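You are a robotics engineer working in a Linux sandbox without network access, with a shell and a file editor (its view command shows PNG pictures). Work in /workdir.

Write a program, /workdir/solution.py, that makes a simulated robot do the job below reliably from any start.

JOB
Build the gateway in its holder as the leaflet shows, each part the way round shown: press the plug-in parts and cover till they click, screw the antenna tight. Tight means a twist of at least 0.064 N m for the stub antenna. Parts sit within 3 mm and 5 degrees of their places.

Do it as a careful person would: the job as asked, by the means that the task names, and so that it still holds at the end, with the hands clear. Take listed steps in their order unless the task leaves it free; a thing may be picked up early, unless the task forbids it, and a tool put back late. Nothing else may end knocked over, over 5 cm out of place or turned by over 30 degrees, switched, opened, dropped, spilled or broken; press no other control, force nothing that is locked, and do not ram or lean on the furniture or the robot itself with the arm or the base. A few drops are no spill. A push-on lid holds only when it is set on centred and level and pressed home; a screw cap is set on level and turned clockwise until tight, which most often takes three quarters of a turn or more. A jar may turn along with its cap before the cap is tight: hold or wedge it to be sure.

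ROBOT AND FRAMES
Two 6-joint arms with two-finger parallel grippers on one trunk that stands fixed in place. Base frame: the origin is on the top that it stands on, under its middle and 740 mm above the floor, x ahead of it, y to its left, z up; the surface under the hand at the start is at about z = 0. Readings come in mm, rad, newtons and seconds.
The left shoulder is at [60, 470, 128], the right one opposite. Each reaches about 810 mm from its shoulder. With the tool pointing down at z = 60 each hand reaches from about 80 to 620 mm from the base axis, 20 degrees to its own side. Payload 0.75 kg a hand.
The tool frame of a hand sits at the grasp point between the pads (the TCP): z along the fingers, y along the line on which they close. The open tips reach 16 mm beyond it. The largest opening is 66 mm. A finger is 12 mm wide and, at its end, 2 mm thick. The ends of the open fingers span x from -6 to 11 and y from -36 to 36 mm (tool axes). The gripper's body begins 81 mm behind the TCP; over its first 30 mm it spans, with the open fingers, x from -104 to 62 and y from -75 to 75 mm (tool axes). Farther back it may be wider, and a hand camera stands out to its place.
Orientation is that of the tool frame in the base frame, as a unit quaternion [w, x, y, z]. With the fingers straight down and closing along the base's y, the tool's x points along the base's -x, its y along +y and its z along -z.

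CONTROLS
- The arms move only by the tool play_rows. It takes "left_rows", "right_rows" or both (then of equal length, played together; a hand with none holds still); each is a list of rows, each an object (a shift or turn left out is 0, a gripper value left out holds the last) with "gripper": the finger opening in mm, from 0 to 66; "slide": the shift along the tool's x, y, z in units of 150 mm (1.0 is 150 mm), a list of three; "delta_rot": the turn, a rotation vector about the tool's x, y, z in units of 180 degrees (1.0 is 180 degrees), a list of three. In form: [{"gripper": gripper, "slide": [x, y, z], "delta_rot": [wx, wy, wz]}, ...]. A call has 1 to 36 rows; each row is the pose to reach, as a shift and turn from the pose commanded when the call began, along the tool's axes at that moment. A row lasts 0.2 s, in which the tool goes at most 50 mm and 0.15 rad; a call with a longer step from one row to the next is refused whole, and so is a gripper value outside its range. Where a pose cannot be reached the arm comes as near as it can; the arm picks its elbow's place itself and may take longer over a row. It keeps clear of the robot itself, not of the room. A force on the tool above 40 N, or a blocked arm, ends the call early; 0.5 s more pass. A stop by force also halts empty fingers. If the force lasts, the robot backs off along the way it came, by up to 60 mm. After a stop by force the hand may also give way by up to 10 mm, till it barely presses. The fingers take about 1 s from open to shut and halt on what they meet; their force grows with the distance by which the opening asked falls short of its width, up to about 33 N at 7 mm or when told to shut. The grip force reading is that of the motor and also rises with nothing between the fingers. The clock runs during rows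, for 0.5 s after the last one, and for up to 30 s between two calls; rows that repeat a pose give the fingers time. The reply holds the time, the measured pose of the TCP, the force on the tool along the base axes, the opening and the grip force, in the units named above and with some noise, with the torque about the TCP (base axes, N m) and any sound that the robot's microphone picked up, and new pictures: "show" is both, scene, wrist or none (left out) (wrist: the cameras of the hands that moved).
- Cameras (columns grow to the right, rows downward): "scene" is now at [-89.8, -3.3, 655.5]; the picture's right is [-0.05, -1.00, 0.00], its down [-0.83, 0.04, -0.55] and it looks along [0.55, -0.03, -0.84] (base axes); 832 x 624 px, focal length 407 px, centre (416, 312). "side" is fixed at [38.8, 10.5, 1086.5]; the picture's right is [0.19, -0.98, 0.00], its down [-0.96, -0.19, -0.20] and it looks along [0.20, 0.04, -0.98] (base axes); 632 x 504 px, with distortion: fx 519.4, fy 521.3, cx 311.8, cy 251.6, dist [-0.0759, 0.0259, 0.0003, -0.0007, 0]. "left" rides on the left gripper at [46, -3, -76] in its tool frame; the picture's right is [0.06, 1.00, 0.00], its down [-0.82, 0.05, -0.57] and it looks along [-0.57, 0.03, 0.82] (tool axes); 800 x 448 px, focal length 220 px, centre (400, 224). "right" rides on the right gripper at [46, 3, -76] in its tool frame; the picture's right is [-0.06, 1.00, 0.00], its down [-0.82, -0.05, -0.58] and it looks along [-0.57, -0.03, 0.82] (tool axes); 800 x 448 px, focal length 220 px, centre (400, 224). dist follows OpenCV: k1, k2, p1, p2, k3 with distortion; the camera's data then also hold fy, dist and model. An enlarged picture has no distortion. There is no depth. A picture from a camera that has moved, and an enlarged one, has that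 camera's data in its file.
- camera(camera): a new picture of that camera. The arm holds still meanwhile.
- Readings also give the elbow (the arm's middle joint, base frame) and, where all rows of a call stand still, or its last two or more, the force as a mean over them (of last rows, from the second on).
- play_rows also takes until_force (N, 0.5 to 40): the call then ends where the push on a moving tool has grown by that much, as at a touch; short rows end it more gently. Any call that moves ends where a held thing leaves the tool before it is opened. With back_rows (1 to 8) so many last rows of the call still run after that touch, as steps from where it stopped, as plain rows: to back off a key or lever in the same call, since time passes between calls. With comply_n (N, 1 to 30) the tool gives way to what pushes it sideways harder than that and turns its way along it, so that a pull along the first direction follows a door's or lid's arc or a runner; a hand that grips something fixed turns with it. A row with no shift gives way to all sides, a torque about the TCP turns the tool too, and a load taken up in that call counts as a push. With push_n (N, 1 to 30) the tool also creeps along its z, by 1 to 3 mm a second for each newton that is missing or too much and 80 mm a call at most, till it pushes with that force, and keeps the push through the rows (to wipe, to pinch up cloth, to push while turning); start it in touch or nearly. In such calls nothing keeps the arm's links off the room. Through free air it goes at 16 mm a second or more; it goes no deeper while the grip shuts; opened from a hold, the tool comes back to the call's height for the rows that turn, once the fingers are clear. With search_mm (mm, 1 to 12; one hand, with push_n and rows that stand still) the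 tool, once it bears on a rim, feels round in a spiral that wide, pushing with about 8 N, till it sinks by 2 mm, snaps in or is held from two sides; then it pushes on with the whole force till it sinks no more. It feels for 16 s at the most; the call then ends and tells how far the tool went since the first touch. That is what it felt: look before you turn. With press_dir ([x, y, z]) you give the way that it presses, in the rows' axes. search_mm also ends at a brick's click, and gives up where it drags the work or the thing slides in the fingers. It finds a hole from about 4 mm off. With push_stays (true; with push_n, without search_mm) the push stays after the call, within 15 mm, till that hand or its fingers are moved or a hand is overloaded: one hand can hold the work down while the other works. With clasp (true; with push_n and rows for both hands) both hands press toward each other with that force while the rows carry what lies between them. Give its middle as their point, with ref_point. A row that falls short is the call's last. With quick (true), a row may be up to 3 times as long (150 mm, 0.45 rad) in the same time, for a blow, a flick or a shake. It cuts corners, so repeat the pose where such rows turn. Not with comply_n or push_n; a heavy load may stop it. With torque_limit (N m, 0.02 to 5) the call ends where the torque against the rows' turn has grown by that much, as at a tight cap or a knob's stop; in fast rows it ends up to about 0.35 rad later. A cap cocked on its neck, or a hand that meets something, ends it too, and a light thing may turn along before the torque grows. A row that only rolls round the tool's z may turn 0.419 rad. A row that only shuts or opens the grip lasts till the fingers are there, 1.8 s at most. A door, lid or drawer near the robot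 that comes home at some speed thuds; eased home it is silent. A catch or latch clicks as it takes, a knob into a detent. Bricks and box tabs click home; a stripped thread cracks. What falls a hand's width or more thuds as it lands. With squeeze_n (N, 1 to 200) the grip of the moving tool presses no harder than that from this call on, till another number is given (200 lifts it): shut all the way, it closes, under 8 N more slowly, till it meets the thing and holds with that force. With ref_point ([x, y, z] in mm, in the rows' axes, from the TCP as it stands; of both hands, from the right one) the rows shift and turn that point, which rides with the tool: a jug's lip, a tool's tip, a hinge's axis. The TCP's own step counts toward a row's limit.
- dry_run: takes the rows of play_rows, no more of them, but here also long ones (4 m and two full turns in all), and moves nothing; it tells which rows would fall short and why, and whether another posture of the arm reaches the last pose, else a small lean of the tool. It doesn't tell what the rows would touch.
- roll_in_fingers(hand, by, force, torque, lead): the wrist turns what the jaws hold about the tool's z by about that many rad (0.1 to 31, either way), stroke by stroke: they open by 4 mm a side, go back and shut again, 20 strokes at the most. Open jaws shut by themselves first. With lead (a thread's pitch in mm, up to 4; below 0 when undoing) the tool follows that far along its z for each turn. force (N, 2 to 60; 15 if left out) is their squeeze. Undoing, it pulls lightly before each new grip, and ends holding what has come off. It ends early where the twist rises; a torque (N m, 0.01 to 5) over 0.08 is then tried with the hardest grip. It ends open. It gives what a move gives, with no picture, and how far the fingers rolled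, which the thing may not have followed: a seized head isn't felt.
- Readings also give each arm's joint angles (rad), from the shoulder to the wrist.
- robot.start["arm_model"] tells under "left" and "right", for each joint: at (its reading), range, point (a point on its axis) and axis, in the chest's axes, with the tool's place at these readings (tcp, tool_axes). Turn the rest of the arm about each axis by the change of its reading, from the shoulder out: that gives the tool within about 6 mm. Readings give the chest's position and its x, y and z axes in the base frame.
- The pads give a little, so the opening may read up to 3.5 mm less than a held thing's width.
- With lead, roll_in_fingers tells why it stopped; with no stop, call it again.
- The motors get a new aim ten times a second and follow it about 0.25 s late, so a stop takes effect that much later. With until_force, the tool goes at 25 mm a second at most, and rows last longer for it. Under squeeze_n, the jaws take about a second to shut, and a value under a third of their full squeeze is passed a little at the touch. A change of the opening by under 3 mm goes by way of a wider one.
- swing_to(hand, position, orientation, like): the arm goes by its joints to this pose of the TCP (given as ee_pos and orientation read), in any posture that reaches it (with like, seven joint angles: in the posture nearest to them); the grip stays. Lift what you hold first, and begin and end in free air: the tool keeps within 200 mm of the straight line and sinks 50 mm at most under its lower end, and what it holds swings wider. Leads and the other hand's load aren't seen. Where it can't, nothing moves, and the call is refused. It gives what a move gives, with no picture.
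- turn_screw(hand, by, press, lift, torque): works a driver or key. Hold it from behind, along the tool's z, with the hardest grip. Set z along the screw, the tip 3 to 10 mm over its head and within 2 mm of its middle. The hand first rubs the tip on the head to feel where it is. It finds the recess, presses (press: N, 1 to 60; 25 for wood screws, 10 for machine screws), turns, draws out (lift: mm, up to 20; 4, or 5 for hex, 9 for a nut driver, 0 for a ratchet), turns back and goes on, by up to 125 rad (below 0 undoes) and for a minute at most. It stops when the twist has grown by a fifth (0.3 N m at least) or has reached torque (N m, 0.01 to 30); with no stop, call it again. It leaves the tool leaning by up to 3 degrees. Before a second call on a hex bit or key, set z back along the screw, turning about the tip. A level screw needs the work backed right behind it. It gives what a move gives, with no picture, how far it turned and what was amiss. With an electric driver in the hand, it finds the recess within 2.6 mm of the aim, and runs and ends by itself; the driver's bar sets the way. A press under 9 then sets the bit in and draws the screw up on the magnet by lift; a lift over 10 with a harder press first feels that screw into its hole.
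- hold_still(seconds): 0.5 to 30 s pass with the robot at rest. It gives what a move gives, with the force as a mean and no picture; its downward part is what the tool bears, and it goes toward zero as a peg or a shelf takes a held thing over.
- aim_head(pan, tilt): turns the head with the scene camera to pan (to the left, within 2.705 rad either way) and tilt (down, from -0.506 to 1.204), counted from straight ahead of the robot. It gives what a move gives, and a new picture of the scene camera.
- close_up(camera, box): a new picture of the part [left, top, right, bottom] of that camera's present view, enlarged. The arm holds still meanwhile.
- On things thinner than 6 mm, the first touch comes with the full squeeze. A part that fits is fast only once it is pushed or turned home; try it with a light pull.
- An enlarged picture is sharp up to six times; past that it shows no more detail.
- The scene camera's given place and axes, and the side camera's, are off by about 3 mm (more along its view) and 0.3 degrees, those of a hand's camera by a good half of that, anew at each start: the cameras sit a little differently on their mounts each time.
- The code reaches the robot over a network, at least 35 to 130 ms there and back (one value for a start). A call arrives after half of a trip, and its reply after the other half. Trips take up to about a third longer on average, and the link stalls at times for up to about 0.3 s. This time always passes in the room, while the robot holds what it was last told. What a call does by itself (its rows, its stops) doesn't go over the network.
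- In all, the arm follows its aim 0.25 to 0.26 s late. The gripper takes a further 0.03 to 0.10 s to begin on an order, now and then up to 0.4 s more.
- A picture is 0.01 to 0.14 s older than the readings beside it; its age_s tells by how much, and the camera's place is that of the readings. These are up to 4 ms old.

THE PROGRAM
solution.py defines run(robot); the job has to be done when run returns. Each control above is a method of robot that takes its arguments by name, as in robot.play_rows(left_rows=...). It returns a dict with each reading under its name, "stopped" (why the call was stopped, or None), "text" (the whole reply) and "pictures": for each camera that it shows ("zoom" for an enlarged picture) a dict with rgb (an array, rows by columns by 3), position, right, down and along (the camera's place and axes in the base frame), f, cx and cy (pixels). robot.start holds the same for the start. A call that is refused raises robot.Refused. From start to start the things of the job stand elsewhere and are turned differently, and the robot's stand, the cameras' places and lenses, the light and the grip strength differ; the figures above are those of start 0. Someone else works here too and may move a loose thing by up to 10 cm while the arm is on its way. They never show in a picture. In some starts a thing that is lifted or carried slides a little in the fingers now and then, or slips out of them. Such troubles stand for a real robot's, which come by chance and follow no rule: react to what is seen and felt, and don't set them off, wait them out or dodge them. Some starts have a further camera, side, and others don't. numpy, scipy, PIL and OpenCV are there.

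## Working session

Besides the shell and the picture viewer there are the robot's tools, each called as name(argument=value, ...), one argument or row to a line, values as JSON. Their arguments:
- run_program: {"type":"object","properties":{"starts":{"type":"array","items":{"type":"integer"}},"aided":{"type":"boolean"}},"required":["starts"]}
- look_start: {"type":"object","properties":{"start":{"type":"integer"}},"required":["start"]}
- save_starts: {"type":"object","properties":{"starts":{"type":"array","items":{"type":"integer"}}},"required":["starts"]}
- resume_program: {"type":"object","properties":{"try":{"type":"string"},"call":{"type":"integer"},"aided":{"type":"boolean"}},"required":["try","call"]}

Start 0 reads:
time_s: 0.0
left_ee_pos: [386.4, 245.7, 214.1]
left_orientation: [-0.009, 0.002, 1.0, 0.006]
left_wrist_force: [-0.1, -0.4, 0.9]
left_torque: [0.02, 0.02, 0.04]
left_finger_gap: 65.9
left_finger_force: 0.1
left_joint angles: [0.602, 0.138, 0.0, 1.443, 0.0, 1.581, 0.597]
left_elbow: [142.9, 413.3, 417.0]
right_ee_pos: [276.7, -77.3, 258.2]
right_orientation: [-0.006, -0.004, 1.0, -0.01]
right_wrist_force: [0.2, -0.9, 0.1]
right_torque: [0.01, 0.0, -0.03]
right_finger_gap: 65.9
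right_finger_force: 0.1
right_joint angles: [1.066, 0.36, 0.0, 0.974, 0.002, 1.829, 1.058]
right_elbow: [137.9, -329.0, 388.1]
chest position: [-0.2, -0.0, 128.1]
chest axes: [[1.0, -0.0002, 0.0], [0.0002, 1.0, 0.0], [0.0, 0.0, 1.0]]
head pan, tilt: [-0.047, 0.99]
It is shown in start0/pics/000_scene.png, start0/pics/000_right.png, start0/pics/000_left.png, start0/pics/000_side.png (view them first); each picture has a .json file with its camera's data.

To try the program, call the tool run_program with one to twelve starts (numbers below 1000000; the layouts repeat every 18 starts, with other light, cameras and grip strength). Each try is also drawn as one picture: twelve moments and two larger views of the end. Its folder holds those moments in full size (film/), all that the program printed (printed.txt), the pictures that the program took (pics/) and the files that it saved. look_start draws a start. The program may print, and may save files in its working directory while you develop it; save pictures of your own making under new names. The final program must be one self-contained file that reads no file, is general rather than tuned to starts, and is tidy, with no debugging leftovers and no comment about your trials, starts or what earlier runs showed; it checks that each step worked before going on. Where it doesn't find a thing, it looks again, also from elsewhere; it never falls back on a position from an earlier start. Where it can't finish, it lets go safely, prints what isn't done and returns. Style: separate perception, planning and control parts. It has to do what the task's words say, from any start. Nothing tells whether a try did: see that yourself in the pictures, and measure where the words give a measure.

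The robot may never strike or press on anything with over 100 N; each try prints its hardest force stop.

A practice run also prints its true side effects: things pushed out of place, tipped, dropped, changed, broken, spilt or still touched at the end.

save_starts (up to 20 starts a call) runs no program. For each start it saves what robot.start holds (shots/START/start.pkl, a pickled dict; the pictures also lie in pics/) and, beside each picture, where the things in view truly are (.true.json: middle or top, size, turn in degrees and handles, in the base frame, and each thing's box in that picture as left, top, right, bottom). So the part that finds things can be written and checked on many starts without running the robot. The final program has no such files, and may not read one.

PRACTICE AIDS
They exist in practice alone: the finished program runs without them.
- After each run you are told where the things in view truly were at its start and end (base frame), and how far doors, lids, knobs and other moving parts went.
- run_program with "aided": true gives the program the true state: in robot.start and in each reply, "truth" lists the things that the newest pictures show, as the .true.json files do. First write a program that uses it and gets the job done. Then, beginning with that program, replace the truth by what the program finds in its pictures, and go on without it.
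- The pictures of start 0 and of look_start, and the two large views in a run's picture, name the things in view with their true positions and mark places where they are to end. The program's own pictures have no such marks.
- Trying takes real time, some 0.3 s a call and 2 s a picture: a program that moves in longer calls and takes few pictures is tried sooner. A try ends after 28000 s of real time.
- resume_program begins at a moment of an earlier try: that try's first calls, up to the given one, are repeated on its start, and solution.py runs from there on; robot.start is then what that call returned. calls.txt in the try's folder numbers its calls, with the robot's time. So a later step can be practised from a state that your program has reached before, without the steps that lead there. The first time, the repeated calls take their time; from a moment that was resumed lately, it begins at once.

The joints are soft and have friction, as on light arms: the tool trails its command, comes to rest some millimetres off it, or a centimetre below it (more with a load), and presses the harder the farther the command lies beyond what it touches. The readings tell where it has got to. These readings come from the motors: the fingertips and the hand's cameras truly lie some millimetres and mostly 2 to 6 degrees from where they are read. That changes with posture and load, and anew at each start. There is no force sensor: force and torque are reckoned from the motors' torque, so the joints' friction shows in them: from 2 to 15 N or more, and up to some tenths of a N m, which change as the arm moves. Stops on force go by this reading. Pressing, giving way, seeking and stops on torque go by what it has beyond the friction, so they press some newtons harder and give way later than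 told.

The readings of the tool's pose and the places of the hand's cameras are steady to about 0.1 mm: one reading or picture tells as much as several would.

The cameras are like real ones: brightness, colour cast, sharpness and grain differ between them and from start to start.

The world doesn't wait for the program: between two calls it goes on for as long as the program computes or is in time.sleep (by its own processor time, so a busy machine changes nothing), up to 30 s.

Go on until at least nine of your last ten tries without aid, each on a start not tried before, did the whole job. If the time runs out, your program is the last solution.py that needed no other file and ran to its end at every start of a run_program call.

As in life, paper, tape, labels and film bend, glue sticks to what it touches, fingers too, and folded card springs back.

```bash
cd /workdir; ls -laR . | head -50; nproc; free -g; python3 -c "import numpy, scipy, cv2, PIL; print(numpy.__version__, scipy.__version__, cv2.__version__, PIL.__version__)"; python3 --version
```

```text
.:
total 16
drwxr-xr-x  4 agent agent 4096 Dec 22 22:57 .
drwxr-xr-x 22 root  root  4096 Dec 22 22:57 ..
drwxr-xr-x  2 agent agent 4096 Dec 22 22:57 pics
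drwxr-xr-x  3 agent agent 4096 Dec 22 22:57 start0

./pics:
total 8
drwxr-xr-x 2 agent agent 4096 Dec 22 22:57 .
drwxr-xr-x 4 agent agent 4096 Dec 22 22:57 ..

./start0:
total 12
drwxr-xr-x 3 agent agent 4096 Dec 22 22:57 .
drwxr-xr-x 4 agent agent 4096 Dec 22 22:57 ..
drwxr-xr-x 2 agent agent 4096 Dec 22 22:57 pics

./start0/pics:
total 1768
drwxr-xr-x 2 agent agent   4096 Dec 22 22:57 .
drwxr-xr-x 3 agent agent   4096 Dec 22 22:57 ..
-rw-r--r-- 1 agent agent    195 Jan  1  1970 000_left.json
-rw-r--r-- 1 agent agent 405059 Jan  1  1970 000_left.png
-rw-r--r-- 1 agent agent    196 Jan  1  1970 000_right.json
-rw-r--r-- 1 agent agent 411121 Jan  1  1970 000_right.png
-rw-r--r-- 1 agent agent    193 Jan  1  1970 000_scene.json
-rw-r--r-- 1 agent agent 579267 Jan  1  1970 000_scene.png
-rw-r--r-- 1 agent agent    273 Jan  1  1970 000_side.json
-rw-r--r-- 1 agent agent 382937 Jan  1  1970 000_side.png
2
               total        used        free      shared  buff/cache   available
Mem:               3           0           3           0           0           3
Swap:              0           0           0
2.3.5 1.16.1 4.12.0 12.3.0
Python 3.13.15
```

View /workdir/start0/pics/000_scene.png

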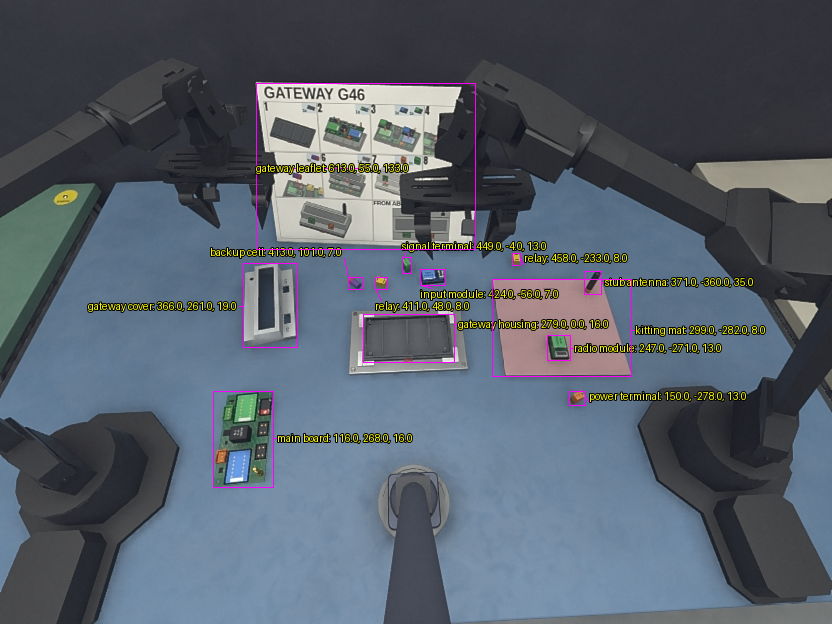

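View /workdir/start0/pics/000_right.png

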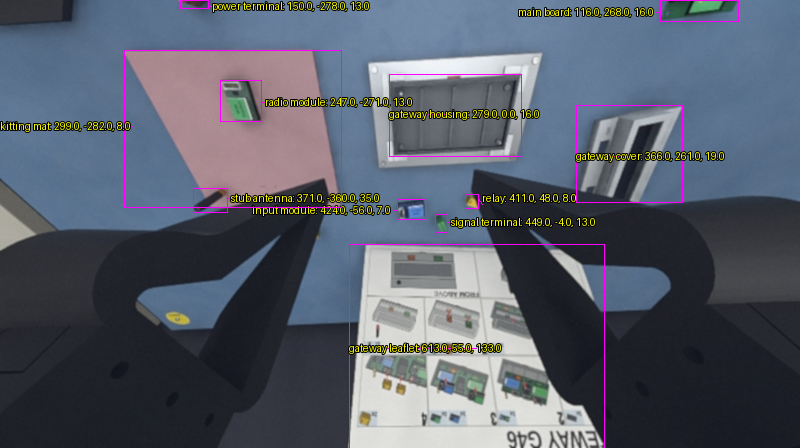

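View /workdir/start0/pics/000_left.png

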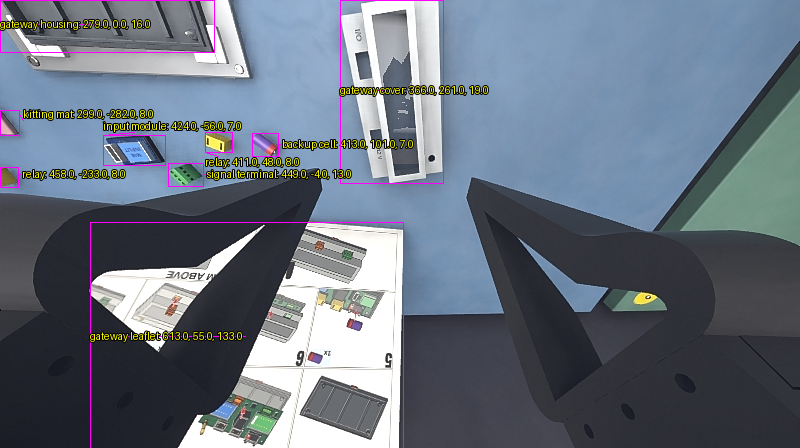

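View /workdir/start0/pics/000_side.png

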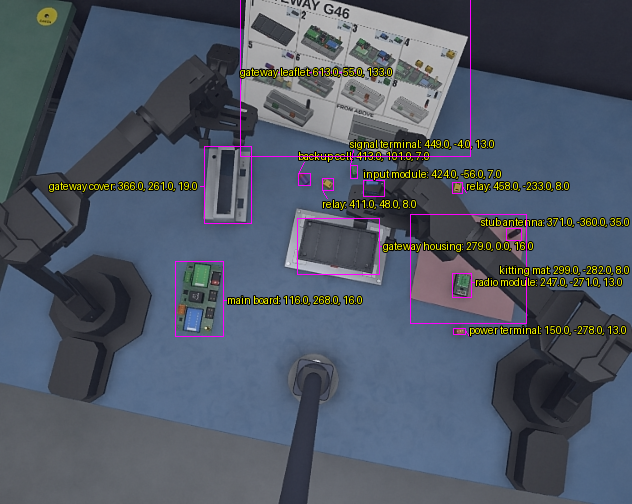

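save_starts(
  starts=[0,1,2,3,4,5,6,7,8,9,10,11,12,13,14,15,16,17],
)

```text
shots/0: start.pkl, pics/000_scene.true.json, pics/000_right.true.json, pics/000_left.true.json, pics/000_side.true.json
shots/1: start.pkl, pics/000_scene.true.json, pics/000_right.true.json, pics/000_left.true.json, pics/000_side.true.json
shots/2: start.pkl, pics/000_scene.true.json, pics/000_right.true.json, pics/000_left.true.json, pics/000_side.true.json
shots/3: start.pkl, pics/000_scene.true.json, pics/000_right.true.json, pics/000_left.true.json, pics/000_side.true.json
shots/4: start.pkl, pics/000_scene.true.json, pics/000_right.true.json, pics/000_left.true.json, pics/000_side.true.json
shots/5: start.pkl, pics/000_scene.true.json, pics/000_right.true.json, pics/000_left.true.json, pics/000_side.true.json
shots/6: start.pkl, pics/000_scene.true.json, pics/000_right.true.json, pics/000_left.true.json, pics/000_side.true.json
shots/7: start.pkl, pics/000_scene.true.json, pics/000_right.true.json, pics/000_left.true.json, pics/000_side.true.json
shots/8: start.pkl, pics/000_scene.true.json, pics/000_right.true.json, pics/000_left.true.json, pics/000_side.true.json
shots/9: start.pkl, pics/000_scene.true.json, pics/000_right.true.json, pics/000_left.true.json, pics/000_side.true.json
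shots/10: start.pkl, pics/000_scene.true.json, pics/000_right.true.json, pics/000_left.true.json, pics/000_side.true.json
shots/11: start.pkl, pics/000_scene.true.json, pics/000_right.true.json, pics/000_left.true.json, pics/000_side.true.json
shots/12: start.pkl, pics/000_scene.true.json, pics/000_right.true.json, pics/000_left.true.json, pics/000_side.true.json
shots/13: start.pkl, pics/000_scene.true.json, pics/000_right.true.json, pics/000_left.true.json, pics/000_side.true.json
shots/14: start.pkl, pics/000_scene.true.json, pics/000_right.true.json, pics/000_left.true.json, pics/000_side.true.json
shots/15: start.pkl, pics/000_scene.true.json, pics/000_right.true.json, pics/000_left.true.json, pics/000_side.true.json
shots/16: start.pkl, pics/000_scene.true.json, pics/000_right.true.json, pics/000_left.true.json, pics/000_side.true.json
shots/17: start.pkl, pics/000_scene.true.json, pics/000_right.true.json, pics/000_left.true.json, pics/000_side.true.json
```

```bash
cd /workdir; cat start0/pics/*.json; ls -R shots | head -40
```

```text
{"position": [341.9, 241.7, 291.7], "right": [-0.0569, 0.9983, 0.0128], "down": [0.8269, 0.0399, 0.5608], "along": [0.5594, 0.0425, -0.8278], "f": 220.1, "cx": 400.0, "cy": 224.0, "age_s": 0.036}{"position": [231.9, -74.6, 336.0], "right": [0.0514, 0.9985, -0.0195], "down": [0.8236, -0.0313, 0.5663], "along": [0.5648, -0.0451, -0.824], "f": 220.1, "cx": 400.0, "cy": 224.0, "age_s": 0.025}{"position": [-89.8, -3.3, 655.5], "right": [-0.0475, -0.9989, 0.0], "down": [-0.835, 0.0397, -0.5487], "along": [0.5481, -0.0261, -0.836], "f": 407.4, "cx": 416.0, "cy": 312.0, "age_s": 0.043}{"position": [38.8, 10.5, 1086.5], "right": [0.1905, -0.9817, 0.0], "down": [-0.9619, -0.1867, -0.1999], "along": [0.1963, 0.0381, -0.9798], "f": 519.4, "cx":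 311.8, "cy": 251.6, "fy": 521.3, "dist": [-0.0759, 0.0259, 0.0003, -0.0007, 0], "model": "radial", "age_s": 0.041}shots:
0
1
10
11
12
13
14
15
16
17
2
3
4
5
6
7
8
9

shots/0:
pics
start.pkl

shots/0/pics:
000_left.json
000_left.png
000_left.true.json
000_right.json
000_right.png
000_right.true.json
000_scene.json
000_scene.png
000_scene.true.json
000_side.json
000_side.png
000_side.true.json

shots/1:
pics
```

```bash
cd /workdir; cat shots/0/pics/000_scene.true.json; echo; python3 -c "
import pickle
s=pickle.load(open('shots/0/start.pkl','rb'))
for k,v in s.items():
    if k=='pictures':
        for c,p in v.items(): print(c,{a:(b if a!='rgb' else b.shape) for a,b in p.items()})
    else: print(k,repr(v)[:3000])
"
```

```text
{"time_s": 0.0, "things": [{"name": "main board", "centre": [116.0, 268.0, 16.0], "size": [147.0, 77.0, 32.0], "yaw": -177.0, "tilt": 0, "foot_top_z": [0.0, 32.0], "box": [213, 391, 273, 487]}, {"name": "radio module", "centre": [247.0, -271.0, 13.0], "size": [46.0, 32.0, 14.0], "yaw": 177.0, "tilt": 0, "foot_top_z": [6.0, 20.0], "box": [547, 335, 570, 360]}, {"name": "input module", "centre": [424.0, -56.0, 7.0], "size": [46.0, 32.0, 14.0], "yaw": -85.0, "tilt": 0, "foot_top_z": [0.0, 14.0], "box": [420, 269, 445, 285]}, {"name": "relay", "centre": [458.0, -233.0, 8.0], "size": [20.0, 13.0, 16.0], "yaw": 176.0, "tilt": 0, "foot_top_z": [0.0, 16.0], "box": [512, 253, 520, 265]}, {"name": "relay", "centre": [411.0, 48.0, 8.0], "size": [20.0, 13.0, 16.0], "yaw": 66.0, "tilt": 0, "foot_top_z": [0.0, 16.0], "box": [375, 277, 387, 289]}, {"name": "backup cell", "centre": [413.0, 101.0, 7.0], "size": [25.0, 14.0, 14.0], "yaw": 47.0, "tilt": 0, "foot_top_z": [0.0, 14.0], "box": [348, 277, 362, 289]}, {"name": "gateway cover", "centre": [366.0, 261.0, 19.0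], "size": [160.0, 90.0, 38.0], "yaw": 9.0, "tilt": 0, "foot_top_z": [0.0, 38.0], "box": [243, 263, 297, 347]}, {"name": "signal terminal", "centre": [449.0, -4.0, 13.0], "size": [20.0, 11.0, 25.0], "yaw": -156.0, "tilt": 0, "foot_top_z": [0.0, 25.0], "box": [402, 257, 411, 273]}, {"name": "power terminal", "centre": [150.0, -278.0, 13.0], "size": [15.0, 11.0, 25.0], "yaw": 110.0, "tilt": 0, "foot_top_z": [0.0, 25.0], "box": [569, 391, 585, 405]}, {"name": "stub antenna", "centre": [371.0, -360.0, 35.0], "size": [12.0, 12.0, 58.0], "yaw": -92.0, "tilt": 0, "foot_top_z": [6.0, 64.0], "box": [584, 271, 601, 294]}, {"name": "gateway housing", "centre": [279.0, 0.0, 16.0], "size": [160.0, 92.0, 16.0], "yaw": -90.0, "tilt": 0, "foot_top_z": [8.0, 24.0], "box": [363, 314, 454, 362]}, {"name": "gateway leaflet", "centre": [613.0, 55.0, 133.0], "size": [420.0, 193.0, 265.0], "yaw": -96.0, "tilt": 0, "foot_top_z": [0.0, 265.0], "box": [256, 83, 475, 249]}, {"name": "kitting mat", "centre": [299.0, -282.0, 8.0], "size": [220.0, 210.0, 15.0], "yaw": -92.0, "tilt": 0, "foot_top_z": [0.0, 15.0], "box": [492, 279, 631, 376]}]}
stopped None
text 'time_s: 0.0\nleft_ee_pos: [386.4, 245.7, 214.1]\nleft_orientation: [-0.009, 0.002, 1.0, 0.006]\nleft_wrist_force: [-0.1, -0.4, 0.9]\nleft_torque: [0.02, 0.02, 0.04]\nleft_finger_gap: 65.9\nleft_finger_force: 0.1\nleft_joint angles: [0.602, 0.138, 0.0, 1.443, 0.0, 1.581, 0.597]\nleft_elbow: [142.9, 413.3, 417.0]\nright_ee_pos: [276.7, -77.3, 258.2]\nright_orientation: [-0.006, -0.004, 1.0, -0.01]\nright_wrist_force: [0.2, -0.9, 0.1]\nright_torque: [0.01, 0.0, -0.03]\nright_finger_gap: 65.9\nright_finger_force: 0.1\nright_joint angles: [1.066, 0.36, 0.0, 0.974, 0.002, 1.829, 1.058]\nright_elbow: [137.9, -329.0, 388.1]\nchest position: [-0.2, -0.0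, 128.1]\nchest axes: [[1.0, -0.0002, 0.0], [0.0002, 1.0, 0.0], [0.0, 0.0, 1.0]]\nhead pan, tilt: [-0.047, 0.99]'
time_s 0.0
left_ee_pos [386.4, 245.7, 214.1]
left_orientation [-0.009, 0.002, 1.0, 0.006]
left_wrist_force [-0.1, -0.4, 0.9]
left_torque [0.02, 0.02, 0.04]
left_finger_gap 65.9
left_finger_force 0.1
left_joint angles [0.602, 0.138, 0.0, 1.443, 0.0, 1.581, 0.597]
left_elbow [142.9, 413.3, 417.0]
right_ee_pos [276.7, -77.3, 258.2]
right_orientation [-0.006, -0.004, 1.0, -0.01]
right_wrist_force [0.2, -0.9, 0.1]
right_torque [0.01, 0.0, -0.03]
right_finger_gap 65.9
right_finger_force 0.1
right_joint angles [1.066, 0.36, 0.0, 0.974, 0.002, 1.829, 1.058]
right_elbow [137.9, -329.0, 388.1]
chest position [-0.2, -0.0, 128.1]
chest axes [[1.0, -0.0002, 0.0], [0.0002, 1.0, 0.0], [0.0, 0.0, 1.0]]
head pan, tilt [-0.047, 0.99]
scene {'position': array([-89.8,  -3.3, 655.5]), 'right': array([-0.0475, -0.9989,  0.    ]), 'down': array([-0.835 ,  0.0397, -0.5487]), 'along': array([ 0.5481, -0.0261, -0.836 ]), 'f': 407.4, 'cx': 416.0, 'cy': 312.0, 'age_s': 0.043, 'rgb': (624, 832, 3)}
right {'position': array([231.9, -74.6, 336. ]), 'right': array([ 0.0514,  0.9985, -0.0195]), 'down': array([ 0.8236, -0.0313,  0.5663]), 'along': array([ 0.5648, -0.0451, -0.824 ]), 'f': 220.1, 'cx': 400.0, 'cy': 224.0, 'age_s': 0.025, 'rgb': (448, 800, 3)}
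left {'position': array([341.9, 241.7, 291.7]), 'right': array([-0.0569,  0.9983,  0.0128]), 'down': array([0.8269, 0.0399, 0.5608]), 'along': array([ 0.5594,  0.0425, -0.8278]), 'f': 220.1, 'cx': 400.0, 'cy': 224.0, 'age_s': 0.036, 'rgb': (448, 800, 3)}
side {'position': array([  38.8,   10.5, 1086.5]), 'right': array([ 0.1905, -0.9817,  0.    ]), 'down': array([-0.9619, -0.1867, -0.1999]), 'along': array([ 0.1963,  0.0381, -0.9798]), 'f': 519.4, 'cx': 311.8, 'cy': 251.6, 'fy': 521.3, 'dist': array([-0.0759,  0.0259,  0.0003, -0.0007,  0.    ]), 'model': 'radial', 'age_s': 0.041, 'rgb': (504, 632, 3)}
arm_model {'left': {'at': [0.60179, 0.13806, 0.0, 1.44356, 0.00052, 1.58162, 0.5976], 'range': [[-3.05433, 3.05433], [-1.81514, 1.22173], [0.0, 0.0], [0.03491, 3.10669], [-3.05433, 3.05433], [-1.8326, 2.19911], [-3.05433, 3.05433]], 'point': [[60.0, 470.0, -48.0], [60.0, 470.0, 0.0], [60.0, 470.0, 0.0], [142.7, 413.2, 289.0], [307.5, 300.0, 286.8], [389.9, 243.4, 285.7], [388.0, 244.6, 181.0]], 'axis': [[0.0, 0.0, -1.0], [0.5662, 0.8243, 0.0], [0.0, 0.0, 0.0], [0.5662, 0.8243, 0.0], [-0.8242, 0.5661, 0.0109], [0.5662, 0.8243, -0.0006], [0.0183, -0.0119, 0.9998]], 'slides': [False, False, False, False, False, False, False], 'tcp': [386.4, 245.8, 86.0], 'tool_axes': [[-0.9998, 0.0033, 0.0175], [0.0035, 0.9999, 0.0118], [-0.0175, 0.0119, -0.9998]]}, 'right': {'at': [1.06605, 0.36024, 0.0, 0.97477, 0.0014, 1.82911, 1.05767], 'range': [[-3.05433, 3.05433], [-1.81514, 1.22173], [0.0, 0.0], [0.03491, 3.10669], [-3.05433, 3.05433], [-1.8326, 2.19911], [-3.05433, 3.05433]], 'point': [[60.0, -470.0, -48.0], [60.0, -470.0, 0.0], [60.0, -470.0, 0.0], [138.1, -328.7, 259.8], [232.1, -158.4, 306.5], [279.1, -73.3, 329.9], [277.9, -75.3, 225.2]], 'axis': [[0.0, 0.0, 1.0], [-0.8753, 0.4836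, 0.0], [0.0, 0.0, 0.0], [-0.8753, 0.4836, 0.0], [0.4702, 0.8511, 0.2336], [-0.8755, 0.4833, 0.0013], [-0.012, -0.019, -0.9997]], 'slides': [False, False, False, False, False, False, False], 'tcp': [276.8, -77.1, 130.2], 'tool_axes': [[-0.9999, -0.0077, 0.0113], [-0.008, 0.9998, -0.0189], [-0.0112, -0.019, -0.9998]]}}
```

```bash
cd /workdir; mkdir -p dev view; python3 -c "
from PIL import Image
for k in range(3):
    W=Image.new('RGB',(832*2,624*3))
    for i in range(6):
        W.paste(Image.open(f'shots/{k*6+i}/pics/000_scene.png'),((i%2)*832,(i//2)*624))
    W.save(f'view/sheet{k}.png')
"
```

```text
(no output)
```

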